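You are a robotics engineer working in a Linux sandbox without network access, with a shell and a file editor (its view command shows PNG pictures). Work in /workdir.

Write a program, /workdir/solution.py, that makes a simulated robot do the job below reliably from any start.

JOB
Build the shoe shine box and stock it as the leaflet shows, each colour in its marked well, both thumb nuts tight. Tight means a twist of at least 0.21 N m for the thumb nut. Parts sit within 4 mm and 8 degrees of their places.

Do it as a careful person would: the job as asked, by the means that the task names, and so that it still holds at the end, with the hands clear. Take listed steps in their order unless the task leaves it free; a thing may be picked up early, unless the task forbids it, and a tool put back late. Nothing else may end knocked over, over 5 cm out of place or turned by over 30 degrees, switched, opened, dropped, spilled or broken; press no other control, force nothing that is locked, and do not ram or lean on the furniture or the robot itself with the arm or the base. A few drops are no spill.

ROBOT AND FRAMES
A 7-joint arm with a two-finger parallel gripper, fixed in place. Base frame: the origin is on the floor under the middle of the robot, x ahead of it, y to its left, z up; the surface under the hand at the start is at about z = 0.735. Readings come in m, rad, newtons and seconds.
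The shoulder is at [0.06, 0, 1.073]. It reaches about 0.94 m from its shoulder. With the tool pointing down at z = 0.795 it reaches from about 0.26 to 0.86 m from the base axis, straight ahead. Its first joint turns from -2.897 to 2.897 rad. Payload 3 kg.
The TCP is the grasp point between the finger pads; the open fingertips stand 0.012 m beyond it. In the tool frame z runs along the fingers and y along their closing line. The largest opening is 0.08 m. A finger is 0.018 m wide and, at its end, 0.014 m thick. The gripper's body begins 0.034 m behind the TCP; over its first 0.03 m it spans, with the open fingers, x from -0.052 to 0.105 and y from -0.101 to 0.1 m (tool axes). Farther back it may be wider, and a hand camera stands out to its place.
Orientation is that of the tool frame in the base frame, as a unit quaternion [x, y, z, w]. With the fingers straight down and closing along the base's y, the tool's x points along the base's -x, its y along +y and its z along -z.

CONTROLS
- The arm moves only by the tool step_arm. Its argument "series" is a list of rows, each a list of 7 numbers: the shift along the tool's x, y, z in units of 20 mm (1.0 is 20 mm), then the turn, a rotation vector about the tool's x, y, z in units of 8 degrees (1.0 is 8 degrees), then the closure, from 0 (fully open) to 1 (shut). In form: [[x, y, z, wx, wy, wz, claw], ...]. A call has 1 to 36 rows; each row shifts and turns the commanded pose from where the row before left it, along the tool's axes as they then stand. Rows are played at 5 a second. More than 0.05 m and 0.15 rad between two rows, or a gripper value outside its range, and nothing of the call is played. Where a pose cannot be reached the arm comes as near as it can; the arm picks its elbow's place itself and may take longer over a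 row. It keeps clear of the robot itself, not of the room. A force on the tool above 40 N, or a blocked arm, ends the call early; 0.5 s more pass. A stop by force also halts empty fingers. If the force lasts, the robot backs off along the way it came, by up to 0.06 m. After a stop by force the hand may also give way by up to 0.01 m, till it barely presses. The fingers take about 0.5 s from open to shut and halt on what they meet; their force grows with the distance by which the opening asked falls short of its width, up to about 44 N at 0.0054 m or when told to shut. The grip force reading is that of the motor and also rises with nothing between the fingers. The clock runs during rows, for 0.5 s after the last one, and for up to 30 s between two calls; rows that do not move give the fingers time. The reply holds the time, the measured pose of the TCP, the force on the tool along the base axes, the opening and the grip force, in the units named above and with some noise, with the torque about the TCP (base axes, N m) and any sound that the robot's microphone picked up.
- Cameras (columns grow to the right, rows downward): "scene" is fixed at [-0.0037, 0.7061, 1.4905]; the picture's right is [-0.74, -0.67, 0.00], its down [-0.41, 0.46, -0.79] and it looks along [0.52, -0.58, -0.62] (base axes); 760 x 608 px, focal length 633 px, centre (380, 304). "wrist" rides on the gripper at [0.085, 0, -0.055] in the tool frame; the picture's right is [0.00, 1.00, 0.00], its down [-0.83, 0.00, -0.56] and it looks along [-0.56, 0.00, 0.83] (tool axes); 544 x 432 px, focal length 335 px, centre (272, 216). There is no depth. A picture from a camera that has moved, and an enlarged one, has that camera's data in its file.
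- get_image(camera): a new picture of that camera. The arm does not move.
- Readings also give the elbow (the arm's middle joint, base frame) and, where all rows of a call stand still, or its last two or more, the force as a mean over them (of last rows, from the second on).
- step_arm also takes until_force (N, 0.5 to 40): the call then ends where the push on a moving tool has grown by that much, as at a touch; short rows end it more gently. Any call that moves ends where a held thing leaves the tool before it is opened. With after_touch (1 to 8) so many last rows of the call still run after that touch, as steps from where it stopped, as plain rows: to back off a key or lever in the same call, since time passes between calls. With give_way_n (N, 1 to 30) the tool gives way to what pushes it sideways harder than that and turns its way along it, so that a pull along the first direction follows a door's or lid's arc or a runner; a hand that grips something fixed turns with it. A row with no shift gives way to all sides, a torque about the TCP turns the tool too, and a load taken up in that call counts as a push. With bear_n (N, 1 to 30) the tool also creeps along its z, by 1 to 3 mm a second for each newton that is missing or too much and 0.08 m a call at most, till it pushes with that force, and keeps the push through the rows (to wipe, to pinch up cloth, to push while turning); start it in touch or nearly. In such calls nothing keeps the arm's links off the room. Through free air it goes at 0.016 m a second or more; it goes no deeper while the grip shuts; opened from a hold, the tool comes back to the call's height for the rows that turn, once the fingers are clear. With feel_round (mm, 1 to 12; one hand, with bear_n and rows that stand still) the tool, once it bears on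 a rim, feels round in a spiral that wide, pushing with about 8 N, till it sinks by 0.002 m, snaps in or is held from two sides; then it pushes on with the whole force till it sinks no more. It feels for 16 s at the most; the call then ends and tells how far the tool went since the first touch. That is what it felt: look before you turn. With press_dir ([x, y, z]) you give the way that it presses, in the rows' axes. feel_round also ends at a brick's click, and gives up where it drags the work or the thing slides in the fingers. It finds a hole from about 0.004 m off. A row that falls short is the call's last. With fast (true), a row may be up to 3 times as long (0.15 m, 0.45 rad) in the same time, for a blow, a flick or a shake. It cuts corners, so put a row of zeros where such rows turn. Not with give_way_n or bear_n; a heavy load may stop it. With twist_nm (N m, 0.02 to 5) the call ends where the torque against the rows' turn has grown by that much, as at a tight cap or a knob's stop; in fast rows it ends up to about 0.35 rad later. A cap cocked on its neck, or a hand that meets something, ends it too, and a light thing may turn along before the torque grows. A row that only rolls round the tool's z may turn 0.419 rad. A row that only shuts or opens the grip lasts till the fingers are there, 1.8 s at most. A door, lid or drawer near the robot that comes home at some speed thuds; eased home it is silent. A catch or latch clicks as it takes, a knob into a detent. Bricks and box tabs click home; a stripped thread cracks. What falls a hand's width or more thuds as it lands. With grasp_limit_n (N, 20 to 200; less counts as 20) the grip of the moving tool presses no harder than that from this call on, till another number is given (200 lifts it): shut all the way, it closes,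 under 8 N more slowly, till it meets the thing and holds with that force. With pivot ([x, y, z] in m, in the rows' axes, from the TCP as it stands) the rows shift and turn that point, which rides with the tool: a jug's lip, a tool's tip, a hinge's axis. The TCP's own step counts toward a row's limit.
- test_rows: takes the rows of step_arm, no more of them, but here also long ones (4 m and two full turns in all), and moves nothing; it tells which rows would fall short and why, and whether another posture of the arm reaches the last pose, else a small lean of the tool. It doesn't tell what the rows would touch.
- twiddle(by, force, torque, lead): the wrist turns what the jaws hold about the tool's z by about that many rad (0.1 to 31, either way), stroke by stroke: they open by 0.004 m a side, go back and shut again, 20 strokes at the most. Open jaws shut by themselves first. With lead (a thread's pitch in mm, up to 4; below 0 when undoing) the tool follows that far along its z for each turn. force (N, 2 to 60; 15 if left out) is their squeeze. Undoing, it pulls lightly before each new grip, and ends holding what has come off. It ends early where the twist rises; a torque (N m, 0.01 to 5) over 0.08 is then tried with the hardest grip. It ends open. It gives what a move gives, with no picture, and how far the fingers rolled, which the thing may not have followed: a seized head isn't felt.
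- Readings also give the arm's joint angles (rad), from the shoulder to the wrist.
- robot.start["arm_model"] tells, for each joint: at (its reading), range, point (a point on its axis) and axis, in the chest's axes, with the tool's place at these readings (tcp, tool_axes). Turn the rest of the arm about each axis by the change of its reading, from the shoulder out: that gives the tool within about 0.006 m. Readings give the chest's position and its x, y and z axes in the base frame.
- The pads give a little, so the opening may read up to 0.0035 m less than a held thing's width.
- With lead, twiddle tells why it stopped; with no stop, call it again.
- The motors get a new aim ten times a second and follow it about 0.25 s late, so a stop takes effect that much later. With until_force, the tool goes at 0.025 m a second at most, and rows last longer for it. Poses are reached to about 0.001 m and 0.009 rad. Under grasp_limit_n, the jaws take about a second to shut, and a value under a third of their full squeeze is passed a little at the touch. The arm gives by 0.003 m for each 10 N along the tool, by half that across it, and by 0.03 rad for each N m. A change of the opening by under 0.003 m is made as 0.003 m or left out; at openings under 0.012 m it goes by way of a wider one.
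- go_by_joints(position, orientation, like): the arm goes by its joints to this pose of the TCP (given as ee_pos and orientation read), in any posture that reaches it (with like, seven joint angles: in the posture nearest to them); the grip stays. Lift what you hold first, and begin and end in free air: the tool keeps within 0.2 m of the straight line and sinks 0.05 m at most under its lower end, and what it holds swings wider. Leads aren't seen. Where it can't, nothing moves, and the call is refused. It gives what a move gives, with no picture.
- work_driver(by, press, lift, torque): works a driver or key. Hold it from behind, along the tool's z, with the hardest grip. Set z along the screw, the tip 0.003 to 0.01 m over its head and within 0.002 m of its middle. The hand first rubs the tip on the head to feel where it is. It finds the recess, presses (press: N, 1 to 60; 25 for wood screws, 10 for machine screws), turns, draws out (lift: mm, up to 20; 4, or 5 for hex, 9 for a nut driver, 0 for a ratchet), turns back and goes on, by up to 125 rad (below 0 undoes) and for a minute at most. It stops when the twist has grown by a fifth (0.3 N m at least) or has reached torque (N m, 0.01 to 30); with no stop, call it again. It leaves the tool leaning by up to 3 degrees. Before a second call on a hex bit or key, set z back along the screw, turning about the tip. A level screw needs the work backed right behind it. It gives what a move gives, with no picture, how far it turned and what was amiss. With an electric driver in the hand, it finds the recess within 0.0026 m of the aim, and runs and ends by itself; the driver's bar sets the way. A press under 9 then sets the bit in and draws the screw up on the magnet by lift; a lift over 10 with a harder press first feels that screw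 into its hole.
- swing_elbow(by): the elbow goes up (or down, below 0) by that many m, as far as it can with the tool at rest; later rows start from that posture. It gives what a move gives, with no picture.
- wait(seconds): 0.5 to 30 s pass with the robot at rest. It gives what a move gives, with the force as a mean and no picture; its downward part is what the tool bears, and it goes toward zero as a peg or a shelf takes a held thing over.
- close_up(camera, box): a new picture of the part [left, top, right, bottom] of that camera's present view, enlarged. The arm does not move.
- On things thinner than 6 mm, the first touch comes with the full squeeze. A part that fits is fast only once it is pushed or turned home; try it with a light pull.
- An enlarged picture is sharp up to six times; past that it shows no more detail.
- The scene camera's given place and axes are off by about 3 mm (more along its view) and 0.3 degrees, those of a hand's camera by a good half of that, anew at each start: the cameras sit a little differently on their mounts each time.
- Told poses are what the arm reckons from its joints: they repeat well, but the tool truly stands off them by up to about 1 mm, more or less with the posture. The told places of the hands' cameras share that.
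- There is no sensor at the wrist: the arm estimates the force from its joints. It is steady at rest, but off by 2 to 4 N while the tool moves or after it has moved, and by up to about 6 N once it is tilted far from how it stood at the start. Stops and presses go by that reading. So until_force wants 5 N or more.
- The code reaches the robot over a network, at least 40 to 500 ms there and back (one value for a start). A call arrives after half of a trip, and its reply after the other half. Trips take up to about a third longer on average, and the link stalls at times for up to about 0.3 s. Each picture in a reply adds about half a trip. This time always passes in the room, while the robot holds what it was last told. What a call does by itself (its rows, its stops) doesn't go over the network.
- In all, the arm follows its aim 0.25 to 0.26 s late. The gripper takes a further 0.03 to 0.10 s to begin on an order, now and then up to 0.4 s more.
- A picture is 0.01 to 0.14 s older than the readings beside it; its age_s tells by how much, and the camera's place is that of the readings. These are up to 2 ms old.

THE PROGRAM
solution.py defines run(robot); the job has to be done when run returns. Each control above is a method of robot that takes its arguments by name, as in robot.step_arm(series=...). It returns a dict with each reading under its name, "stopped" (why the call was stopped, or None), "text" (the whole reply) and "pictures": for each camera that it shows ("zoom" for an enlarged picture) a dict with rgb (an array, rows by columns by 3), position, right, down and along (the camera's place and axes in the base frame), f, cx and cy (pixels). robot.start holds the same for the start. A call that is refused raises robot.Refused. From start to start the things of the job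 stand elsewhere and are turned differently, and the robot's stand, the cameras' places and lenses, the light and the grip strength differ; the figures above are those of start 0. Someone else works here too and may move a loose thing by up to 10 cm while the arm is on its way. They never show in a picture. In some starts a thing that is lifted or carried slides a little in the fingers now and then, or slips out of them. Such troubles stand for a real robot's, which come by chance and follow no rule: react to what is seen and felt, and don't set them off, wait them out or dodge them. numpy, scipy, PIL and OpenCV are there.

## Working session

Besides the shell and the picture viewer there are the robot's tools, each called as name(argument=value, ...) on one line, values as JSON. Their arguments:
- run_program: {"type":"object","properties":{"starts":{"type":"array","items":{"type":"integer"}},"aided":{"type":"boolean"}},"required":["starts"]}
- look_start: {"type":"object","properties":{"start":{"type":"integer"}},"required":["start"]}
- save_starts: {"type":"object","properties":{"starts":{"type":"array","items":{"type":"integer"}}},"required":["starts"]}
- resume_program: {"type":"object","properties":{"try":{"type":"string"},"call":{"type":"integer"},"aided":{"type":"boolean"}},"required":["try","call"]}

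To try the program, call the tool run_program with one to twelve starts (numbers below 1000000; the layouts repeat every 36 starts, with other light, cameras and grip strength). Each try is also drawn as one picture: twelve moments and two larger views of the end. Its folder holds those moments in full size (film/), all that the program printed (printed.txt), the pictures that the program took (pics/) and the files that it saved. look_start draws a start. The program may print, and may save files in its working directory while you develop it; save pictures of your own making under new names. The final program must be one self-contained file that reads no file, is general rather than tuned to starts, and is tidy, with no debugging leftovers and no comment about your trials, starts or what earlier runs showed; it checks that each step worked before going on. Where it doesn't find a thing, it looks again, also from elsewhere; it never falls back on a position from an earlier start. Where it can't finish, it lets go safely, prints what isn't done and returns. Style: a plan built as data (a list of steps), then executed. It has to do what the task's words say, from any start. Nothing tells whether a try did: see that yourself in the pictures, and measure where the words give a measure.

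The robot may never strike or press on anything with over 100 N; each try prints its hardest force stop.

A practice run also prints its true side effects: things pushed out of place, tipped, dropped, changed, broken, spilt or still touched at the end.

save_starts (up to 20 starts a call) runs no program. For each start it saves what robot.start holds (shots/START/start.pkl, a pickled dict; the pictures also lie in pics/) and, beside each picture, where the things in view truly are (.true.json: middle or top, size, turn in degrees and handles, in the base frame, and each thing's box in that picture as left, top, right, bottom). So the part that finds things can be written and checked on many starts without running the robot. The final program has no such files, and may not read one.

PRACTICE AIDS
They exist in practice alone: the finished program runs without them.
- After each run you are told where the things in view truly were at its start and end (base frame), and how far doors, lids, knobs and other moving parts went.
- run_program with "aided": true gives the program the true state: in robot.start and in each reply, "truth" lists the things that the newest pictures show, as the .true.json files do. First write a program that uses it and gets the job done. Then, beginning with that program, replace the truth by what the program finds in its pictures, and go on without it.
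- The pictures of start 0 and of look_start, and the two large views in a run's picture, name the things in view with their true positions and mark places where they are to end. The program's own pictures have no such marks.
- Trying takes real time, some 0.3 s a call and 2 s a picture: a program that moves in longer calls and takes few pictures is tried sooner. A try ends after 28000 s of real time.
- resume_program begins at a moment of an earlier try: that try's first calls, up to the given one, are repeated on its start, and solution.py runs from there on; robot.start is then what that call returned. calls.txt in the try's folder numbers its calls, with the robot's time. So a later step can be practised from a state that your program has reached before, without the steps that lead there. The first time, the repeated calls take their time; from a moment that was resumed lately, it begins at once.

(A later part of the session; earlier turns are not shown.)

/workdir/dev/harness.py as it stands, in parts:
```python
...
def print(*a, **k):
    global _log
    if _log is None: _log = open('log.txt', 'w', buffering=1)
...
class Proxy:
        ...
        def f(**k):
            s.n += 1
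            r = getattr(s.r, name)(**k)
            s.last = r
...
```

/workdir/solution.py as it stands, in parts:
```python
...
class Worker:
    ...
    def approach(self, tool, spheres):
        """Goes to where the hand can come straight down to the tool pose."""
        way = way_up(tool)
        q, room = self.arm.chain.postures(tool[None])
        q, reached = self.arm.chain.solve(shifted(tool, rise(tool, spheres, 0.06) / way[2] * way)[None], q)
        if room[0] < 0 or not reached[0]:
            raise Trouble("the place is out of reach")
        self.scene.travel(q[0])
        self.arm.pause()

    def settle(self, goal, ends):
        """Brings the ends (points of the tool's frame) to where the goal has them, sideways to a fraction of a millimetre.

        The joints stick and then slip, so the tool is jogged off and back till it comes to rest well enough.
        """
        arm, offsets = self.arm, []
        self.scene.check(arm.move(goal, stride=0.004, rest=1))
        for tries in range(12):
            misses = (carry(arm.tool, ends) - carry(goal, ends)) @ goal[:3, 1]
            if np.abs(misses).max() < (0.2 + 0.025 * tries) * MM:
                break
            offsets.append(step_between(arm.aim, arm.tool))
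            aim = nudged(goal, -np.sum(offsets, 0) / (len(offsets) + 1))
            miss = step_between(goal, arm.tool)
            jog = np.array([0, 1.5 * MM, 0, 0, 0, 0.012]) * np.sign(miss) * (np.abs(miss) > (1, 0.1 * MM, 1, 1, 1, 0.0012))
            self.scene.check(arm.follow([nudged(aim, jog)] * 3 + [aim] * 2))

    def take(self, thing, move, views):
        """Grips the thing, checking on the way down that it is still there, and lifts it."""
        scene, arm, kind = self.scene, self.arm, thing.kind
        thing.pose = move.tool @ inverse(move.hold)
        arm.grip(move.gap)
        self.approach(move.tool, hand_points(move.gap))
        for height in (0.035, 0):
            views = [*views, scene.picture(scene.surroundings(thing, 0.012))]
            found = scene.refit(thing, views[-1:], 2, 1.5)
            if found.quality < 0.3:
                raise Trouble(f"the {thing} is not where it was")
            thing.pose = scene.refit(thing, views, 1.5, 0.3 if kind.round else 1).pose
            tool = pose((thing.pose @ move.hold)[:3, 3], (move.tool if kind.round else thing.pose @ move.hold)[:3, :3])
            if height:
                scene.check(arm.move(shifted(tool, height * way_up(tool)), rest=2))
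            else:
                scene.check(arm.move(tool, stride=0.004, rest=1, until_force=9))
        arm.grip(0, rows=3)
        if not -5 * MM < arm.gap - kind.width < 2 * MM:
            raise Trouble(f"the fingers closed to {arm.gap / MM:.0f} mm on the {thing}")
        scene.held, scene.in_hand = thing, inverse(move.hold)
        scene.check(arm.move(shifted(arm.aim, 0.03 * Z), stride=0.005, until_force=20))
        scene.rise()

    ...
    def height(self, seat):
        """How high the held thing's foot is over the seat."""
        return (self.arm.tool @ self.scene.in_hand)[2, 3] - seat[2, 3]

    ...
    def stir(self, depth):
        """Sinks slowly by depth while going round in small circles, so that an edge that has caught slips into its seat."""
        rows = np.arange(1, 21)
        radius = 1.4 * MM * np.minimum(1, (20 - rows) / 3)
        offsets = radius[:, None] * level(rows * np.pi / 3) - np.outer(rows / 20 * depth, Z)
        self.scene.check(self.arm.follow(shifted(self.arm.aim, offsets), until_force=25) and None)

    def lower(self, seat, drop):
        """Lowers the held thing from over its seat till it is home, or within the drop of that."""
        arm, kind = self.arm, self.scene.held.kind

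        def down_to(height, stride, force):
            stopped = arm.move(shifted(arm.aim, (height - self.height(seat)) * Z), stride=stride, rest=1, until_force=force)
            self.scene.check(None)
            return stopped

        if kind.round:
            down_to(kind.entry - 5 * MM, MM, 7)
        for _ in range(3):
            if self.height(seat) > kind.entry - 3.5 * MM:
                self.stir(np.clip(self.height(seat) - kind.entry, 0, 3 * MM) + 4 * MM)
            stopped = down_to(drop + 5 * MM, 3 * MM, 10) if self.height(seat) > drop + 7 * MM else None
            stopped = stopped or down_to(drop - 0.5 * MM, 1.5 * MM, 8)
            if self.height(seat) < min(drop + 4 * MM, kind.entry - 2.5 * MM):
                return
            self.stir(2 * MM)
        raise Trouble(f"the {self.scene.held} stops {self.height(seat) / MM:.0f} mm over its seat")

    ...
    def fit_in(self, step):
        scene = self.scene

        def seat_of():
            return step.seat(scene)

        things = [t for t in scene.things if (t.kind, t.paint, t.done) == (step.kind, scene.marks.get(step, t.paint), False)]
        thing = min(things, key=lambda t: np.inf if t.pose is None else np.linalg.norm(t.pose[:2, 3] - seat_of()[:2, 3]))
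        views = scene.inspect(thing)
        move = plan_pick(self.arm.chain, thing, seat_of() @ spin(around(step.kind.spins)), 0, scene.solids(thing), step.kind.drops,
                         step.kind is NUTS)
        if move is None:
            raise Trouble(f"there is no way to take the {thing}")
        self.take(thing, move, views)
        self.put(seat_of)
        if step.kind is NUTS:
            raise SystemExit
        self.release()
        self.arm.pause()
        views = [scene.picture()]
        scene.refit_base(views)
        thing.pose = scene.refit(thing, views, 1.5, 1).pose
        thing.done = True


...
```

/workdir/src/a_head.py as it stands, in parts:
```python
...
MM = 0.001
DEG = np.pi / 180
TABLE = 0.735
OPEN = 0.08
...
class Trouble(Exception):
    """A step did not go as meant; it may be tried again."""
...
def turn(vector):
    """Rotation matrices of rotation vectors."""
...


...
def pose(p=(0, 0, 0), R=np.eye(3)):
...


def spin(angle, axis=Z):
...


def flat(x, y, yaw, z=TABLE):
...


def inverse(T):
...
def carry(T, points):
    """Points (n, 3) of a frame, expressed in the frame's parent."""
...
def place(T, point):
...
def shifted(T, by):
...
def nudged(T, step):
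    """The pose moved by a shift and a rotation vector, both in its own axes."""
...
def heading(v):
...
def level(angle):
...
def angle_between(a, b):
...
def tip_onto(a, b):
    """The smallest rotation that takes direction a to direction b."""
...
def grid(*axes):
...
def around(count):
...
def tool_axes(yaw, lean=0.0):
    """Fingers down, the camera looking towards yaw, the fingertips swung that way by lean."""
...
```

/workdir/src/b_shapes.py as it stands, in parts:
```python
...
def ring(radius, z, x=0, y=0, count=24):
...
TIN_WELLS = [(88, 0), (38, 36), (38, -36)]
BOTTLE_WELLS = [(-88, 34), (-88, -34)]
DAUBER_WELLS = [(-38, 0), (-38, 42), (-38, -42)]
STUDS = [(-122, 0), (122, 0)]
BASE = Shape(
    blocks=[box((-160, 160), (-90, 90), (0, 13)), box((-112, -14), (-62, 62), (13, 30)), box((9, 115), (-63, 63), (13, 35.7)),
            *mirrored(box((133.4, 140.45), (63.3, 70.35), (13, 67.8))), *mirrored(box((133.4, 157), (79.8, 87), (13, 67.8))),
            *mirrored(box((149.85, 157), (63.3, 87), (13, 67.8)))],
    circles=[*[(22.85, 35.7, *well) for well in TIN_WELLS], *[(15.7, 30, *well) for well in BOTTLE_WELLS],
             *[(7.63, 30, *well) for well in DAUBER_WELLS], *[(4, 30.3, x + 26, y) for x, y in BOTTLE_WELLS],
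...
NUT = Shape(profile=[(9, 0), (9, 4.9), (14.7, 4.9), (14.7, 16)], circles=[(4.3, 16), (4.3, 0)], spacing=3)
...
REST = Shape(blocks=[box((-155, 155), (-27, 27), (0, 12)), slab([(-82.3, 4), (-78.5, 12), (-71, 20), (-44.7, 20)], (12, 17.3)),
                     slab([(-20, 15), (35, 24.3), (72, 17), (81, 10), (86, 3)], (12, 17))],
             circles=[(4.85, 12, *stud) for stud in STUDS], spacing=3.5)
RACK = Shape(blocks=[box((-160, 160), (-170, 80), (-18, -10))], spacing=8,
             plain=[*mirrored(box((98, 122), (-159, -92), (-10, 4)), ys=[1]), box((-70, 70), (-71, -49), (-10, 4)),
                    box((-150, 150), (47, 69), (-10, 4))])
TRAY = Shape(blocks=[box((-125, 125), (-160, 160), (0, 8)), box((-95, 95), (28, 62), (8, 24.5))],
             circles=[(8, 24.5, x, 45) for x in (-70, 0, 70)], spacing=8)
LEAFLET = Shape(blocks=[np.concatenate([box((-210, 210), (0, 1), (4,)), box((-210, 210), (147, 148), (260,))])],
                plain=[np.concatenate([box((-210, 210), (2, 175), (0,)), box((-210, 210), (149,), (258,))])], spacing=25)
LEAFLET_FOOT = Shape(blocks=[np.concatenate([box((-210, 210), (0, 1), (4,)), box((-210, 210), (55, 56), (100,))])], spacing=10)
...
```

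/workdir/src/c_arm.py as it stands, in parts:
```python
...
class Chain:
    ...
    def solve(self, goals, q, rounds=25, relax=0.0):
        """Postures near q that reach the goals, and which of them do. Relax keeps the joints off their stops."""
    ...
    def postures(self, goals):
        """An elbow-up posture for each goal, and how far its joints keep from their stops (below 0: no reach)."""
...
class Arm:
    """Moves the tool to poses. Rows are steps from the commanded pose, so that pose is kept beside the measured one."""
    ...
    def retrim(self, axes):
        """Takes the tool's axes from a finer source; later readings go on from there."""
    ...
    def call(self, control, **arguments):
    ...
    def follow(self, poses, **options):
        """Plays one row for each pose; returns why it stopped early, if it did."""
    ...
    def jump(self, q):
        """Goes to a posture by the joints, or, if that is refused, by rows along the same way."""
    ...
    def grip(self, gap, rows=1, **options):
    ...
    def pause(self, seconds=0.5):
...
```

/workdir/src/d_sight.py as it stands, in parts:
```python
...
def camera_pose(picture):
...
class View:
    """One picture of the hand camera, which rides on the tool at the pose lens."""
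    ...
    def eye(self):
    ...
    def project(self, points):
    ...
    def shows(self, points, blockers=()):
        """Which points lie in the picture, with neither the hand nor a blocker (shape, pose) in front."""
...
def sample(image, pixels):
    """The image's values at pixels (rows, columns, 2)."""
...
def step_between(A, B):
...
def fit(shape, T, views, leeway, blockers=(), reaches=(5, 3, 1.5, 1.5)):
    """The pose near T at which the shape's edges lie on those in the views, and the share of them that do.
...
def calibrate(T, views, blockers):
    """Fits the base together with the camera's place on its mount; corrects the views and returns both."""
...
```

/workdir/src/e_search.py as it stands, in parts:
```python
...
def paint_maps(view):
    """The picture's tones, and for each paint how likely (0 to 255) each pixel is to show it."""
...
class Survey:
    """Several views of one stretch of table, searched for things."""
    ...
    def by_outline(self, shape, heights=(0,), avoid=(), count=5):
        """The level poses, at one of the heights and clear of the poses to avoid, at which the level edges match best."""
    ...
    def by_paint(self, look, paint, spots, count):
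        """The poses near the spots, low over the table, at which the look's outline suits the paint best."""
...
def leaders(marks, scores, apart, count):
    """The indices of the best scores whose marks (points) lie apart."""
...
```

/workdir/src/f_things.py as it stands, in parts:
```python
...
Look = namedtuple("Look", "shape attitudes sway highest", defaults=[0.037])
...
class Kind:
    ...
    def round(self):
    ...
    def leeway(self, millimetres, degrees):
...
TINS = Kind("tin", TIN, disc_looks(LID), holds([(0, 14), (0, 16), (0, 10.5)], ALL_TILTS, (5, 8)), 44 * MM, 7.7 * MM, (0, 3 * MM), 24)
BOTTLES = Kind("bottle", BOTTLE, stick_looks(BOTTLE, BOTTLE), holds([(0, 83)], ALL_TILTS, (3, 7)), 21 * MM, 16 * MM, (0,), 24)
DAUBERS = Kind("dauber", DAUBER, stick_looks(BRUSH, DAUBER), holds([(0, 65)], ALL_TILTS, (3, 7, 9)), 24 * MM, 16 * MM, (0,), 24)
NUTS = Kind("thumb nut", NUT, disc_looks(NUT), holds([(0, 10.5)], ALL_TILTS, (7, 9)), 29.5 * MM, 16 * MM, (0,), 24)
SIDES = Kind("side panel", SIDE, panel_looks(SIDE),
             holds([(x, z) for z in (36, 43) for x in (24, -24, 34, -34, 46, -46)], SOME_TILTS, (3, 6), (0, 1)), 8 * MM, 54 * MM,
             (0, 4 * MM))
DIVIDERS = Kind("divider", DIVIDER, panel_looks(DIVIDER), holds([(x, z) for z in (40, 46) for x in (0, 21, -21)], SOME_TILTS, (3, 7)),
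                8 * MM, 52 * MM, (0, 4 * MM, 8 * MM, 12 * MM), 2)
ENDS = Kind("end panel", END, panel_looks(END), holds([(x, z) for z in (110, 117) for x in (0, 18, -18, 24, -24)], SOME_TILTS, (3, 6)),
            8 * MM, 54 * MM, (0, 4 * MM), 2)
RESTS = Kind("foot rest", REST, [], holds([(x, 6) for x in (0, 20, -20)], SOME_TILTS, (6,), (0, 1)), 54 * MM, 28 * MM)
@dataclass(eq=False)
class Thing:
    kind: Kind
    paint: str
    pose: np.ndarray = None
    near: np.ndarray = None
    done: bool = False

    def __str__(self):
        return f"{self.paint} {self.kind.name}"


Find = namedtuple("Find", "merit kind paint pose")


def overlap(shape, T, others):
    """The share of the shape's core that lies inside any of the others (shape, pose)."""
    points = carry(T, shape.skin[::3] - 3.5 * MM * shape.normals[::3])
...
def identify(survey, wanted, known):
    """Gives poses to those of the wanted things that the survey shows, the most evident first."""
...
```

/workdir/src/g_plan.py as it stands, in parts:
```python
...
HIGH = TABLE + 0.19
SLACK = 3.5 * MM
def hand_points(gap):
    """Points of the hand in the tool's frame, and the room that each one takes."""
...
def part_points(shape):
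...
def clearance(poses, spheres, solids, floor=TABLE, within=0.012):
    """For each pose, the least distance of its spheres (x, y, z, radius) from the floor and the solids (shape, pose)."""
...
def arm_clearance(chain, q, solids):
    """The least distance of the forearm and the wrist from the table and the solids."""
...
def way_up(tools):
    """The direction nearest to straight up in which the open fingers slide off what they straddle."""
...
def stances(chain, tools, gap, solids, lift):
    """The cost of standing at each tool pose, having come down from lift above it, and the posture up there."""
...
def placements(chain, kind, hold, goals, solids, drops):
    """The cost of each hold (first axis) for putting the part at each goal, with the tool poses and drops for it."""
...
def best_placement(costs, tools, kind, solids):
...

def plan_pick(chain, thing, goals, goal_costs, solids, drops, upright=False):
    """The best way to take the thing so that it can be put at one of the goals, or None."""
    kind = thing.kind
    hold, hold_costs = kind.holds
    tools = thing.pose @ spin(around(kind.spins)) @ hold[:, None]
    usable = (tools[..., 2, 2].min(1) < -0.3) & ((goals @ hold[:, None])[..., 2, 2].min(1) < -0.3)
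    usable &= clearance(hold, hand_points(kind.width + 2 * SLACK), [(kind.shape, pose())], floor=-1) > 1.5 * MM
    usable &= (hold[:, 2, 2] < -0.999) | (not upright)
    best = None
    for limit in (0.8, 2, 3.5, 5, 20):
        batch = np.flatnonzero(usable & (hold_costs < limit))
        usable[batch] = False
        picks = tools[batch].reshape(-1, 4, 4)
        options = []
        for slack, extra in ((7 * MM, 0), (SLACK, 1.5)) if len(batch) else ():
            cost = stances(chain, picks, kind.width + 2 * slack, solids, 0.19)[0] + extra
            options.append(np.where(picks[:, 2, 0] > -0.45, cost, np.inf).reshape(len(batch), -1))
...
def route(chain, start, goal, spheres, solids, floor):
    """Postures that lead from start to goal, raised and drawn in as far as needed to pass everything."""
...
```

View /workdir/runs/003_start0/pics/001_zoom.png

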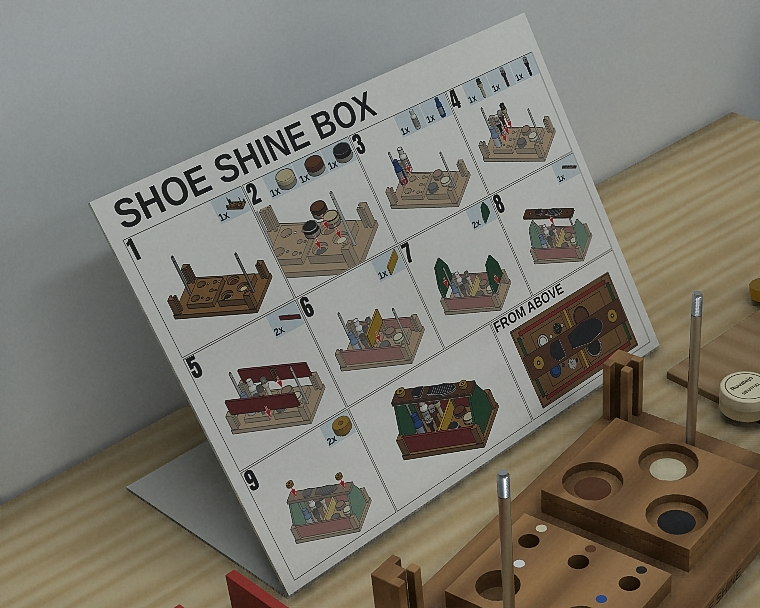

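```bash
cd /workdir && cp -r src /tmp/src_021 && python - <<'EOF'
import re
def sub(path, old, new, count=1):
    s=open(path).read(); assert old in s, (path, old); open(path,'w').write(s.replace(old,new,count))

# things
sub('src/f_things.py', '''29.5 * MM, 16 * MM, (0,), 24)''', '''29 * MM, 8 * MM, (0,), 24)''')
sub('src/f_things.py', '''    near: np.ndarray = None
    done: bool = False
''', '''    near: np.ndarray = None
    step: object = None
    moves: int = 0

    @property
    def solid(self):
        return self.kind.shape, self.pose

    @property
    def centre(self):
        return place(self.pose, self.kind.shape.middle)
''')
sub('src/f_things.py', '''class Thing:
''', '''class Thing:
    """One part. Once lost it has no pose and is sought near where it was; once in its seat it has the step that put it there."""
''')
# planning
sub('src/g_plan.py', '''def plan_pick(chain, thing, goals, goal_costs, solids, drops, upright=False):''', '''def plan_pick(chain, thing, goals, goal_costs, solids, drops):''')
sub('src/g_plan.py', '''    usable &= (hold[:, 2, 2] < -0.999) | (not upright)
''', '')
EOF
cat > src/h_scene.py <<'EOF'


# ---------------------------------------------------------------------------------------------- keeping track

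# Places to look at, as (x, y) in the base's frame, swing from the line of the arm and slant, in degrees.
RACK_SIGHTS = [(-0.37, 0, 0, 30), (-0.37, 0, 40, 12), (-0.37, 0, -55, 15)]
STOCK_SIGHTS = [(0.3, 0, -45, 30), (0.33, 0.12, 0, 25), (0.33, -0.1, 0, 5), (0.35, 0, 45, 25), (0.2, 0.1, 20, 10)]
BASE_SIGHTS = [(0, 0, 90, 30), (0, 0, 0, 5), (0, 0, 0, 45), (0, 0, -90, 30)]
SURE = 0.45


class Scene:
    """What is known of the table and of the hand's load, and the moves through free air to learn more."""

    def __init__(self, arm, things):
        self.arm, self.things = arm, things
        self.fixtures, self.marks = {}, {}
        self.held, self.in_hand = None, None
        self.floor = TABLE + 0.27
        self.first_picture = arm.robot.start["pictures"]["wrist"]
        self.lens = self.told_lens = inverse(arm.tool) @ camera_pose(self.first_picture)

    @property
    def base(self):
        return self.fixtures[BASE]

    @property
    def load(self):
        return self.arm.tool @ self.in_hand

    def standing(self, *without):
        return [thing for thing in self.things if thing.pose is not None and thing is not self.held and thing not in without]

    def loose(self, *without):
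        return [thing for thing in self.standing(*without) if thing.step is None]

    def solids(self, *without):
        return [(shape, T) for shape, T in self.fixtures.items() if shape not in without] + [t.solid for t in self.standing(*without)]

    def blockers(self, *without):
        """What may hide things from the camera, the hand's load included."""
        load = [(self.held.kind.shape, self.load)] if self.held and self.held not in without else []
        return [(shape, T) for shape, T in self.solids(*without) if shape not in (RACK, TRAY, LEAFLET)] + load

    def spheres(self):
        load = np.zeros((0, 3)) if self.held is None else carry(self.in_hand, self.held.kind.shape.skin[::3])
        return np.concatenate([hand_points(self.arm.gap), np.column_stack([load, np.zeros(len(load))])])

    def lying_on(self, shape, T, *without):
        """The loose things that the shape would meet if it were lifted from the pose T."""
        lifted = shifted(T, np.outer(np.arange(0.01, 0.1, 0.008), Z))
        return [thing for thing in self.loose(*without) if clearance(lifted, part_points(shape), [thing.solid], 0).min() < -3 * MM]

    def resting_places(self, thing):
        """Poses on the tray in which the thing may be set aside, and their costs: upright and apart from the rest is best."""
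        shape, shoulder = thing.kind.shape, self.arm.chain.shoulder
        if TRAY not in self.fixtures:
            raise Trouble(f"there is no place to set the {thing} aside")
        spots = carry(self.fixtures[TRAY], box(np.linspace(-90, 90, 7), (-125, -100, -75, -50, -25, 105, 125), (8,)) * MM)
        probes = np.array([[0, 0, 0.03, 0]])
        room = clearance(pose(spots), probes, self.solids(thing, TRAY), 0, 0.12)
        costs = 25 * (0.12 - room) + 6 * np.abs(np.linalg.norm((spots - shoulder)[:, :2], axis=1) - 0.55)
        costs += 2.0 * (np.linalg.norm(spots - thing.centre, axis=1) < 0.05)
        goals, goal_costs = [], []
        for spot in leaders(spots[:, None], -costs, 0.07, 3):
            facing = heading(shoulder - spots[spot])
            attitudes = [(spin(facing + angle), 0) for angle in around(8)]
            if thing.kind.round:
                attitudes += [(spin(facing + swing) @ spin(np.pi / 2, Y) @ spin(roll), 4 + abs(swing))
                              for swing in (0, -0.7, 0.7) for roll in around(4)]
            for T, cost in attitudes:
                T = shifted(T, spots[spot] - place(T, shape.middle) * (1, 1, 0) - carry(T, shape.corners)[:, 2].min() * Z)
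                if clearance(shifted(T, 4 * MM * Z)[None], part_points(shape), self.solids(thing), 0)[0] > 3 * MM:
                    goals.append(T)
                    goal_costs.append(costs[spot] + cost)
        if not goals:
            raise Trouble(f"there is no room to set the {thing} aside")
        return np.array(goals), np.array(goal_costs) - min(goal_costs)

    # Moving

    def rise(self):
        """Lifts the hand till it and its load pass over everything."""
        way = way_up(self.arm.aim)
        lift = rise(self.arm.aim, self.spheres(), 0) / way[2]
        if lift > 3 * MM:
            self.check(self.arm.move(shifted(self.arm.aim, lift * way)))

    def travel(self, q):
        for stop in route(self.arm.chain, self.arm.q, q, self.spheres(), self.solids(), self.floor):
            self.check(self.arm.jump(stop))

    def lose(self, thing, near):
        thing.pose, thing.near, thing.step = None, near, None

    def check(self, stopped=None):
        """Raises if the load has gone or a move was stopped."""
        if self.held and self.arm.gap < self.held.kind.width - 5.5 * MM:
            thing, self.held = self.held, None
            self.lose(thing, place(self.load, thing.kind.shape.middle))
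            raise Trouble(f"the {thing} has left the fingers")
        if stopped:
            raise Trouble(f"the arm was stopped: {stopped}")

    # Looking

    def picture(self, points=None):
        """A view from where the hand stands, enlarged on the points if there are any."""
        arm, box = self.arm, None
        if points is not None:
            size = np.array(self.first_picture["rgb"].shape[1::-1])
            pixels = np.clip(View(self.first_picture, arm.tool, arm.gap, self.lens).project(points), 0, size)
            share = np.clip((np.ptp(pixels, axis=0) / size).max(), 0.2, 1)
            corner = np.clip((pixels.min(0) + pixels.max(0) - share * size) / 2, 0, (1 - share) * size)
            box = [int(v) for v in (*corner, *(corner + share * size))] if share < 0.85 else None
        reply = arm.robot.close_up(camera="wrist", box=box) if box else arm.robot.get_image(camera="wrist")
        picture = reply["pictures"]["zoom" if box else "wrist"]
        arm.retrim((camera_pose(picture) @ inverse(self.told_lens))[:3, :3])
        return View(picture, arm.tool, arm.gap, self.lens)

    def gaze(self, target, swing, slant, distance, points=None):
        """The view of a target from about this swing, slant (degrees) and distance, in a list; none if out of reach."""
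        chain = self.arm.chain
        farther, share, more = grid((0, 0.05, 0.12), (1, 0.7, 0.4), (0, 10, -10, 20, 30))
        axes = tool_axes(heading(target - chain.shoulder) + share * swing * DEG, (slant + more) * DEG)
        tools = pose(target, axes @ turn(np.pi / 2 * Z)) @ pose(np.outer(-distance - farther, Z)) @ inverse(self.lens)
        q, room = chain.postures(tools)
        free = (room > 0.08) & (clearance(tools, self.spheres(), self.solids(), self.floor, 0.03) > 0.02)
        free &= arm_clearance(chain, q, self.solids()) > 0.025
        if not free.any():
            return []
        self.travel(q[np.where(free, 20 * farther + 3 * (1 - share) + np.abs(more) / 15, np.inf).argmin()])
        self.arm.pause()
        return [self.picture(points)]

    def tour(self, sights, distance=0.42):
        return [view for x, y, *angles in sights for view in self.gaze(place(self.base, (x, y, 0.025)), *angles, distance)]

    def find_flat(self, shape, survey, **search):
        """The best fit of a shape that lies level, either way round."""
        poses = [T @ spin(angle) for T in survey.by_outline(shape, **search) for angle in (0, np.pi)]
        return max((fit(shape, T, survey.views, [8, 8, 0, 0, 0, 3], reaches=(8, 5, 3)) for T in poses), key=lambda f: f.quality)

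    def find_base(self):
        """Sweeps the table ever more widely till the base shows, and returns the views."""
        shoulder, views = self.arm.chain.shoulder, []
        ahead = heading(self.arm.tool[:3, 3] - shoulder)
        for swings in ((0, -40, 40), (20, -20), (65, -65), (90, -90)):
            for swing in swings:
                views += self.gaze(np.append((shoulder + 0.58 * level(ahead + swing * DEG))[:2], TABLE), 0, 20, 0.58)
            found = self.find_flat(BASE, Survey(views), count=3)
            if found.quality > SURE:
                self.fixtures[BASE] = found.pose
                return views
        raise Trouble("the base is nowhere to be seen")

    def find_leaflet(self, views):
        """The leaflet stands in the way behind the base; the hand keeps high unless it is found."""
        attitudes = turn(np.outer(heading(self.base[:3, 0]) + np.linspace(-0.6, 0.6, 9), Z))
        spots = carry(self.base, box(np.linspace(-0.3, 0.3, 11), np.linspace(0.12, 0.42, 6), (0.05,)))
        poses, _ = Survey(views).by_paint(Look(LEAFLET_FOOT, attitudes, (0, 0, 1), 0), "white", spots, 5)
        found = max((fit(LEAFLET, T, views, [8, 8, 0, 0, 0, 3], reaches=(8, 5, 3)) for T in poses), key=lambda f: f.quality)
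        if found.quality > SURE:
            self.fixtures[LEAFLET], self.floor = found.pose, HIGH - 0.03

    def read_marks(self, steps, views):
        """Notes for each of the steps, all of one kind, the paint that its well is marked with."""
        paints = [thing.paint for thing in self.things if thing.kind is steps[0].kind]
        shown = np.zeros((len(steps), len(paints)))
        for view in views:
            maps = paint_maps(view)[1]
            for row, step in enumerate(steps):
                points = carry(self.base, step.mark)
                pixels = view.project(points[view.shows(points, self.blockers(BASE))])[None]
                shown[row] += [sample(maps[paint], pixels).sum() if pixels.size else 0 for paint in paints]
        for row, column in zip(*linear_sum_assignment(shown / (shown.sum(1, keepdims=True) + 500), maximize=True)):
            self.marks[steps[row]] = paints[column]

    def explore(self, plan):
        """Finds the base, learns how the camera sits, and finds everything else."""
        self.check(self.arm.move(shifted(self.arm.aim, max(TABLE + 0.41 - self.arm.aim[2, 3], 0) * Z)))
        sweep = self.find_base()
        rack, stock = self.tour(RACK_SIGHTS), self.tour(STOCK_SIGHTS)
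        self.find_leaflet(sweep + stock[-1:] + rack[:1])
        near = self.tour(BASE_SIGHTS, 0.3)
        found, mount = calibrate(self.base, sweep + rack + stock + near, [])
        self.fixtures[BASE], self.lens = found.pose, self.lens @ mount
        rack, stock = Survey(rack), Survey(stock)
        tray = self.find_flat(TRAY, stock, avoid=[self.base], count=3)
        rest = self.find_flat(REST, rack, heights=[0.018], avoid=[self.base])
        if tray.quality > SURE:
            self.fixtures[TRAY] = tray.pose
        if rest.quality > SURE:
            self.fixtures[RACK] = next(t for t in self.things if t.kind is RESTS).pose = rest.pose
        for survey, is_round in ((rack, False), (stock, True)):
            identify(survey, [t for t in self.things if t.pose is None and t.kind.round == is_round], self.solids(RACK, TRAY))
        for kind in dict.fromkeys(step.kind for step in plan if step.mark is not None):
            self.read_marks([step for step in plan if step.kind is kind], near)

    def search(self, thing):
        """Looks for a thing round where it was last, then all over the table."""
        places = [] if thing.near is None else [np.append(thing.near[:2], TABLE + 0.02)]
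        places += list(carry(self.base, box((0.33, 0, -0.36), (0.12, -0.12), (0.02,))))
        for target in sorted(places, key=lambda p: np.linalg.norm(p - places[0])):
            survey = Survey([view for angles in ((-60, 22), (0, 12), (60, 22)) for view in self.gaze(target, *angles, 0.4)])
            identify(survey, [t for t in self.things if t.pose is None], self.solids(RACK, TRAY))
            if thing.pose is not None:
                return
        raise Trouble(f"the {thing} is nowhere to be seen")

    # Measuring

    def refit(self, thing, views, millimetres=3, degrees=5, starts=(np.eye(3),), reaches=(4, 2.5, 1.5, 1.5)):
        shape, centre = thing.kind.shape, pose(thing.kind.shape.middle)
        return max((fit(shape, thing.pose @ centre @ pose(R=R) @ inverse(centre), views, thing.kind.leeway(millimetres, degrees),
                        self.blockers(thing), reaches) for R in starts), key=lambda f: f.quality)

    def surroundings(self, thing, margin):
        shape = thing.kind.shape
        return carry(thing.pose, box(*np.transpose([shape.low - margin, shape.high + margin])))

    def inspect(self, thing):
        """Measures a thing from two sides, and searches for it if it has gone."""
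        for _ in range(2):
            if thing.pose is None:
                self.search(thing)
            views = [view for swing in (-50, 50)
                     for view in self.gaze(thing.centre, swing, 25, 0.3 if thing.kind.round else 0.36, self.surroundings(thing, 0.04))]
            starts = [np.eye(3), *turn(15 * DEG * level(around(6)))] if thing.kind in (TINS, NUTS) else [np.eye(3)]
            found = self.refit(thing, views, starts=starts)
            if found.quality > 0.35:
                thing.pose = found.pose
                if angle_between(thing.pose[:3, 2], Z) < 3 * DEG:
                    thing.pose = self.refit(thing, views, 1, 0, [thing.pose[:3, :3].T @ tip_onto(thing.pose[:3, 2], Z) @ thing.pose[:3, :3]]).pose
                return views
            self.lose(thing, thing.centre)
        raise Trouble(f"the {thing} can't be made out")

    def set_base(self, T):
        """What is in the base goes along with it."""
        change = T @ inverse(self.base)
        self.fixtures[BASE] = T
        for thing in self.things:
            if thing.step:
                thing.pose = change @ thing.pose

    def refit_base(self, views):
        """Measures the base anew, and finds it again if it has been moved."""
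        found = fit(BASE, self.base, views, [2, 2, 2, 0.1, 0.1, 0.5], self.blockers(BASE), (3, 2, 1.2))
        if found.count > 60 and found.quality < SURE:
            self.rise()
            views = self.tour(BASE_SIGHTS)
            poses = [T @ spin(np.pi * (T[:3, 0] @ self.base[:3, 0] < 0)) for T in Survey(views).by_outline(BASE, count=8)]
            for T in poses:
                self.set_base(T)
                again = fit(BASE, T, views, [8, 8, 0, 0, 0, 3], self.blockers(BASE), (8, 5, 3))
                found = max(found, again, key=lambda f: f.quality)
            self.set_base(found.pose)
            raise Trouble("the base was not where it had been")
        self.set_base(found.pose)
        return found

    def refit_load(self, views):
        """Measures how the held thing sits in the fingers, taking it to have slid or swung only if that fits clearly better."""
        kind, T = self.held.kind, self.load
        steady = fit(kind.shape, T, views, [2, 0.7, 0.05, 0.3, 0.2, 0] if kind.round else [0.05, 0.7, 0.05, 0, 0.03, 0.1], reaches=(3, 2, 1.5, 1))
        swung = fit(kind.shape, T, views, [3, 0.7, 4, 0.3, 5, 0] if kind.round else [3, 0.7, 4, 0, 5, 0.1], reaches=(5, 2.5, 1.5, 1))
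        found = swung if swung.quality > steady.quality + 0.05 else steady
        self.in_hand = inverse(self.arm.tool) @ found.pose
        return found
EOF
cat > src/i_work.py <<'EOF'


# ---------------------------------------------------------------------------------------------- handling

ATTEMPTS = 8
PITCH = 1.25 * MM
THREAD = 7.7 * MM
TWIST = 0.5


class Worker:
    """Takes things, puts them in their seats and checks that they are there."""

    def __init__(self, scene):
        self.scene, self.arm = scene, scene.arm
        self.done = set()

    # Taking

    def approach(self, tool, spheres):
        """Goes to where the hand can come straight down to the tool pose."""
        way = way_up(tool)
        q, room = self.arm.chain.postures(tool[None])
        q, reached = self.arm.chain.solve(shifted(tool, rise(tool, spheres, 0.06) / way[2] * way)[None], q)
        if room[0] < 0 or not reached[0]:
            raise Trouble("the place is out of reach")
        self.scene.travel(q[0])
        self.arm.pause()

    def take(self, thing, move, views):
        """Grips the thing, checking on the way down that it is still there, and lifts it."""
        scene, arm, kind = self.scene, self.arm, thing.kind
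        thing.pose = move.tool @ inverse(move.hold)
        arm.grip(move.gap)
        self.approach(move.tool, hand_points(move.gap))
        for height in (0.035, 0):
            views = [*views, scene.picture(scene.surroundings(thing, 0.012))]
            found = scene.refit(thing, views[-1:], 2, 1.5)
            if found.quality < 0.3:
                raise Trouble(f"the {thing} is not where it was")
            thing.pose = scene.refit(thing, views, 1.5, 0.3 if kind.round else 1).pose
            tool = pose((thing.pose @ move.hold)[:3, 3], (move.tool if kind.round else thing.pose @ move.hold)[:3, :3])
            if height:
                scene.check(arm.move(shifted(tool, height * way_up(tool)), rest=2))
            else:
                scene.check(arm.move(tool, stride=0.004, rest=1, until_force=9))
        arm.grip(0, rows=3)
        if not -5 * MM < arm.gap - kind.width < 2 * MM:
            raise Trouble(f"the fingers closed to {arm.gap / MM:.0f} mm on the {thing}")
        scene.held, scene.in_hand = thing, inverse(move.hold)
        scene.check(arm.move(shifted(arm.aim, 0.03 * Z), stride=0.005, until_force=20))
        scene.rise()

    def try_taking(self, thing, goals_of, drops):
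        """Takes the thing if there is a way to put it at one of its goals then."""
        views = self.scene.inspect(thing)
        if self.scene.lying_on(*thing.solid, thing):
            return False
        move = plan_pick(self.arm.chain, thing, *goals_of(thing), self.scene.solids(thing), drops)
        if move:
            self.take(thing, move, views)
        return move is not None

    def set_aside(self, things):
        """Moves the first of the things that can be taken to a free place."""
        for thing in things:
            if self.try_taking(thing, self.scene.resting_places, (0,)):
                return self.set_down()
        raise Trouble(f"there is no way to take the {things[0]}")

    def fetch(self, thing, step):
        """Takes the thing for its seat. What lies on the base goes first; so do its neighbours, or itself, if it can't be had."""
        scene = self.scene
        for _ in range(8):
            litter = [t for t in scene.loose(thing) if (np.abs(place(inverse(scene.base), t.centre)) < (0.16, 0.09, 1)).all()]
            if litter:
                self.set_aside(litter)
            elif self.try_taking(thing, lambda _: (step.seats(scene), 0), step.kind.drops):
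                return
            else:
                self.set_aside(sorted(scene.loose(), key=lambda t: np.linalg.norm(t.centre - thing.centre) + 0.12 * t.moves)[:4])
        raise Trouble(f"there is no way to take the {thing}")

    # Putting

    def hover(self, goals, costs, drops):
        """Brings the held thing over the goal that suits its hold best; returns which that is and the drop for it, or None."""
        scene, arm, kind = self.scene, self.arm, self.scene.held.kind
        arm.pause()
        scene.refit_load([scene.picture()])
        hold = inverse(scene.in_hand)
        more, tools, drops = placements(arm.chain, kind, hold[None], goals, scene.solids(), drops)
        best = best_placement(costs + more[0], tools[0], kind, scene.solids())
        if best is None:
            return None
        self.approach(goals[best] @ hold, scene.spheres())
        return best, drops[0, best]

    def set_down(self):
        scene, arm, thing = self.scene, self.arm, self.scene.held
        goals, costs = scene.resting_places(thing)
        choice = self.hover(goals, costs, (0,))
        if choice is None:
            raise Trouble(f"the {thing} can't be set down as it is held")
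        scene.refit_load([scene.picture()])
        tool = goals[choice[0]] @ inverse(scene.in_hand)
        scene.check(arm.move(shifted(tool, 0.012 * Z), rest=2))
        arm.move(shifted(tool, -2 * MM * Z), stride=MM, rest=1, until_force=6)
        scene.check()
        thing.moves += 1
        self.release()

    def release(self):
        scene, arm = self.scene, self.arm
        thing, scene.held = scene.held, None
        thing.pose = scene.load
        arm.grip(thing.kind.width + 2 * SLACK, rows=2)
        scene.check(arm.move(shifted(arm.aim, 0.025 * way_up(arm.aim)), stride=0.006))
        scene.rise()

    def settle(self, goal, ends):
        """Brings the ends (points of the tool's frame) to where the goal has them, sideways to a fraction of a millimetre.

        The joints stick and then slip, so the tool is jogged off and back till it comes to rest well enough.
        """
        arm, offsets = self.arm, []
        self.scene.check(arm.move(goal, stride=0.004, rest=1))
        for tries in range(12):
            misses = (carry(arm.tool, ends) - carry(goal, ends)) @ goal[:3, 1]
            if np.abs(misses).max() < (0.2 + 0.025 * tries) * MM:
                break
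            offsets.append(step_between(arm.aim, arm.tool))
            aim = nudged(goal, -np.sum(offsets, 0) / (len(offsets) + 1))
            miss = step_between(goal, arm.tool)
            jog = np.array([0, 1.5 * MM, 0, 0, 0, 0.012]) * np.sign(miss) * (np.abs(miss) > (1, 0.1 * MM, 1, 1, 1, 0.0012))
            self.scene.check(arm.follow([nudged(aim, jog)] * 3 + [aim] * 2))

    def measure(self):
        """Measures the base and the held thing in one picture; returns whether enough of the base showed."""
        views = [self.scene.picture()]
        self.scene.refit_load(views)
        return self.scene.refit_base(views).count > 60

    def height(self, seat):
        """How high the held thing's foot is over the seat."""
        return self.scene.load[2, 3] - seat[2, 3]

    def put(self, step):
        """Brings the held thing over its seat, aligns it by eye and lowers it in."""
        scene, arm, kind = self.scene, self.arm, step.kind
        choice = self.hover(step.seats(scene), 0, kind.drops)
        if choice is None:
            self.set_down()
            raise Trouble("it could not be put in as it was held")
        which, drop = choice

        def over(height):
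            return shifted(step.seats(scene)[which], height * Z) @ inverse(scene.in_hand)

        if not self.measure():
            above = arm.aim
            scene.check(arm.move(shifted(above, 0.13 * scene.base[:3, 1] * -1), rest=2))
            self.measure()
            scene.check(arm.move(above))
        scene.check(arm.move(over(kind.entry + 0.012), rest=3))
        self.measure()
        if kind.round:
            scene.check(arm.move(over(kind.entry + 3 * MM), stride=0.004, rest=1))
        else:
            self.settle(over(kind.entry + 3 * MM), carry(scene.in_hand, np.outer((-1, 1), kind.shape.high[0] * X)))
        self.lower(step.seat(scene), drop)

    def stir(self, depth):
        """Sinks slowly by depth while going round in small circles, so that an edge that has caught slips into its seat."""
        rows = np.arange(1, 21)
        radius = 1.4 * MM * np.minimum(1, (20 - rows) / 3)
        offsets = radius[:, None] * level(rows * np.pi / 3) - np.outer(rows / 20 * depth, Z)
        self.arm.follow(shifted(self.arm.aim, offsets), until_force=25)
        self.scene.check()

    def lower(self, seat, drop):
        """Lowers the held thing from over its seat till it is home, or within the drop of that."""
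        arm, kind = self.arm, self.scene.held.kind

        def down_to(height, stride, force):
            stopped = arm.move(shifted(arm.aim, (height - self.height(seat)) * Z), stride=stride, rest=1, until_force=force)
            self.scene.check()
            return stopped

        if kind.round:
            down_to(kind.entry - 5 * MM, MM, 7)
        for _ in range(3):
            if self.height(seat) > kind.entry - 3.5 * MM:
                self.stir(np.clip(self.height(seat) - kind.entry, 0, 3 * MM) + 4 * MM)
            stopped = down_to(drop + 5 * MM, 3 * MM, 10) if self.height(seat) > drop + 7 * MM else None
            stopped = stopped or down_to(drop - 0.5 * MM, 1.5 * MM, 8)
            if self.height(seat) < min(drop + 4 * MM, kind.entry - 2.5 * MM):
                return
            self.stir(2 * MM)
        raise Trouble(f"the {self.scene.held} stops {self.height(seat) / MM:.0f} mm over its seat")

    def sits(self, thing, step, views):
        """Whether the views show the thing in its seat."""
        found, seat = self.scene.refit(thing, views, 2, 2), step.seat(self.scene)
        off = np.linalg.norm(place(found.pose, thing.kind.shape.middle) - place(seat, thing.kind.shape.middle))
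        if found.quality > 0.35 and off < 3.2 * MM and angle_between(found.pose[:3, 2], Z) < 6 * DEG:
            thing.pose, thing.step = pose(seat[:3, 3], tip_onto(found.pose[:3, 2], Z) @ found.pose[:3, :3]), step
        return thing.step is step

    # The actions of the plan

    def look_round(self, step):
        self.scene.explore(PLAN)

    def fit_in(self, step):
        scene = self.scene
        things = [t for t in scene.things if (t.kind, t.paint, t.step) == (step.kind, scene.marks.get(step, t.paint), None)]
        if scene.held and scene.held not in things:
            self.set_down()
        if scene.held is None:
            seat = step.seat(scene)[:3, 3]
            self.fetch(min(things, key=lambda t: np.inf if t.pose is None else np.linalg.norm(t.centre - seat)), step)
        thing = scene.held
        self.put(step)
        self.release()
        self.arm.pause()
        views = [scene.picture()]
        scene.refit_base(views)
        if not (self.sits(thing, step, views) or self.sits(thing, step, scene.inspect(thing))):
            raise Trouble(f"the {thing} does not sit right")

    def tighten(self, step):
        """Runs the nut down, centring the hand on it every two turns, till it twice takes the twist and is seen on the foot rest."""
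        scene, arm = self.scene, self.arm
        nut = min((t for t in scene.things if t.kind is NUTS and t.step), key=lambda t: np.linalg.norm(t.centre - step.seat(scene)[:3, 3]))
        tools = nut.pose @ pose(0.019 * Z, tool_axes(around(12)))
        arm.grip(NUTS.width + 4 * SLACK)
        self.approach(tools[stances(arm.chain, tools, arm.gap, scene.solids(nut), 0.06)[0].argmin()], hand_points(arm.gap))
        axes, firm = tip_onto(arm.aim[:3, 2], -Z) @ arm.aim[:3, :3], 0
        for _ in range(10):
            scene.check(arm.move(pose(place(nut.pose, 0.028 * Z), axes), rest=2))
            views = [scene.picture()]
            scene.refit_base(views)
            found = fit(NUT, nut.pose, views, [0.5, 0.5, 3, 0, 0, 0], reaches=(4, 2.5, 1.5, 1))
            if found.quality < 0.35:
                scene.lose(nut, nut.centre)
                raise Trouble("the nut is not on its stud")
            nut.pose = found.pose
            down = nut.pose[2, 3] - step.seat(scene)[2, 3] < 2 * MM
            if firm >= 2 and down:
                return scene.rise()
            scene.check(arm.move(pose(place(nut.pose, 0.019 * Z), axes), stride=0.003, rest=1, until_force=9))
            stopped = arm.call("twiddle", by=-3.0 if firm >= 2 else 12.5, force=15, torque=TWIST, lead=PITCH / MM * (-1 if firm >= 2 else 1))
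            arm.aim = arm.tool
            firm = firm + 1 if stopped and "torque asked" in stopped else 0
            nut.pose = shifted(nut.pose, -arm.reply["fingers rolled"] / (2 * np.pi) * PITCH * Z)
        raise Trouble("the nut does not come tight")

    # Carrying out

    def back_off(self):
        """Frees the hand after trouble; a thing that it holds stays in it."""
        if self.scene.held is None:
            self.arm.grip(min(self.arm.gap + 0.014, OPEN), rows=2)
        self.scene.rise()
        if self.scene.held is None:
            self.arm.grip(0.06)

    def attempt(self, step):
        for tries in range(ATTEMPTS):
            try:
                if tries:
                    self.back_off()
                step.action(self, step)
                self.done.add(step)
                return True
            except Trouble as trouble:
                print(f"{step.name}: {trouble}")
        return False

    def carry_out(self, plan):
        for step in plan:
            if step not in self.done and not self.attempt(step):
                break
        left = [step.name for step in plan if step not in self.done]
        print("Not done: " + "; ".join(left) if left else "The box is built and stocked, and both nuts are tight.")
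EOF
cat > src/y_job.py <<'EOF'


# ---------------------------------------------------------------------------------------------- the job

@dataclass(eq=False)
class Step:
    """An action, the kind of part for it, its seat as a function of the scene, and the spot that shows which paint goes there."""
    name: str
    action: object
    kind: Kind = None
    seat: object = None
    mark: np.ndarray = None

    def seats(self, scene):
        return self.seat(scene) @ spin(around(self.kind.spins))


def at(x, y, z, degrees=0):
    return lambda scene: scene.base @ flat(x * MM, y * MM, degrees * DEG, z * MM)


def between_cleats(scene):
    a, b = (thing.pose[:3, 3] for thing in scene.things if thing.kind is SIDES)
    return flat(*(a + b)[:2] / 2, heading(a - b), scene.base[2, 3] + 14 * MM)


def dot(x, y, z, radius):
    return ring(radius, z, x, y, 8) * MM


STOCK = {TINS: ["black", "brown", "cream"], BOTTLES: ["blue", "white"], DAUBERS: ["black", "brown", "cream"], SIDES: ["red"] * 2,
         DIVIDERS: ["yellow"], ENDS: ["green"] * 2, RESTS: ["wooden"], NUTS: ["yellow"] * 2}

PLAN = [
    Step("finding the base and the parts", Worker.look_round),
    *[Step("a tin into its well", Worker.fit_in, TINS, at(x, y, 28), dot(x, y, 28, 7)) for x, y in TIN_WELLS],
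    *[Step("a bottle into its well", Worker.fit_in, BOTTLES, at(x, y, 14), dot(x + 26, y, 30.3, 1.5)) for x, y in BOTTLE_WELLS],
    *[Step("a dauber into its well", Worker.fit_in, DAUBERS, at(x, y, 14), dot(x + 16, y, 30.3, 1.5)) for x, y in DAUBER_WELLS],
    Step("the far side panel, cleats inward", Worker.fit_in, SIDES, at(0, 75.1, 14, 180)),
    Step("the near side panel, cleats inward", Worker.fit_in, SIDES, at(0, -75.1, 14)),
    Step("the divider between the cleats", Worker.fit_in, DIVIDERS, between_cleats),
    *[Step("an end panel into its slots", Worker.fit_in, ENDS, at(x, 0, 14, 90)) for x in (145.15, -145.15)],
    Step("the foot rest onto the studs", Worker.fit_in, RESTS, at(0, 0, 139)),
    *[step for x, y in STUDS for step in (Step("a thumb nut onto its stud", Worker.fit_in, NUTS, at(x, y, 151 + THREAD / MM)),
                                          Step("a thumb nut tight", Worker.tighten, NUTS, at(x, y, 151)))],
]
EOF
cat > src/z_run.py <<'EOF'


def run(robot):
    things = [Thing(kind, paint) for kind, paints in STOCK.items() for paint in paints]
    Worker(Scene(Arm(robot), things)).carry_out(PLAN)
EOF
```

```text
(no output)
```

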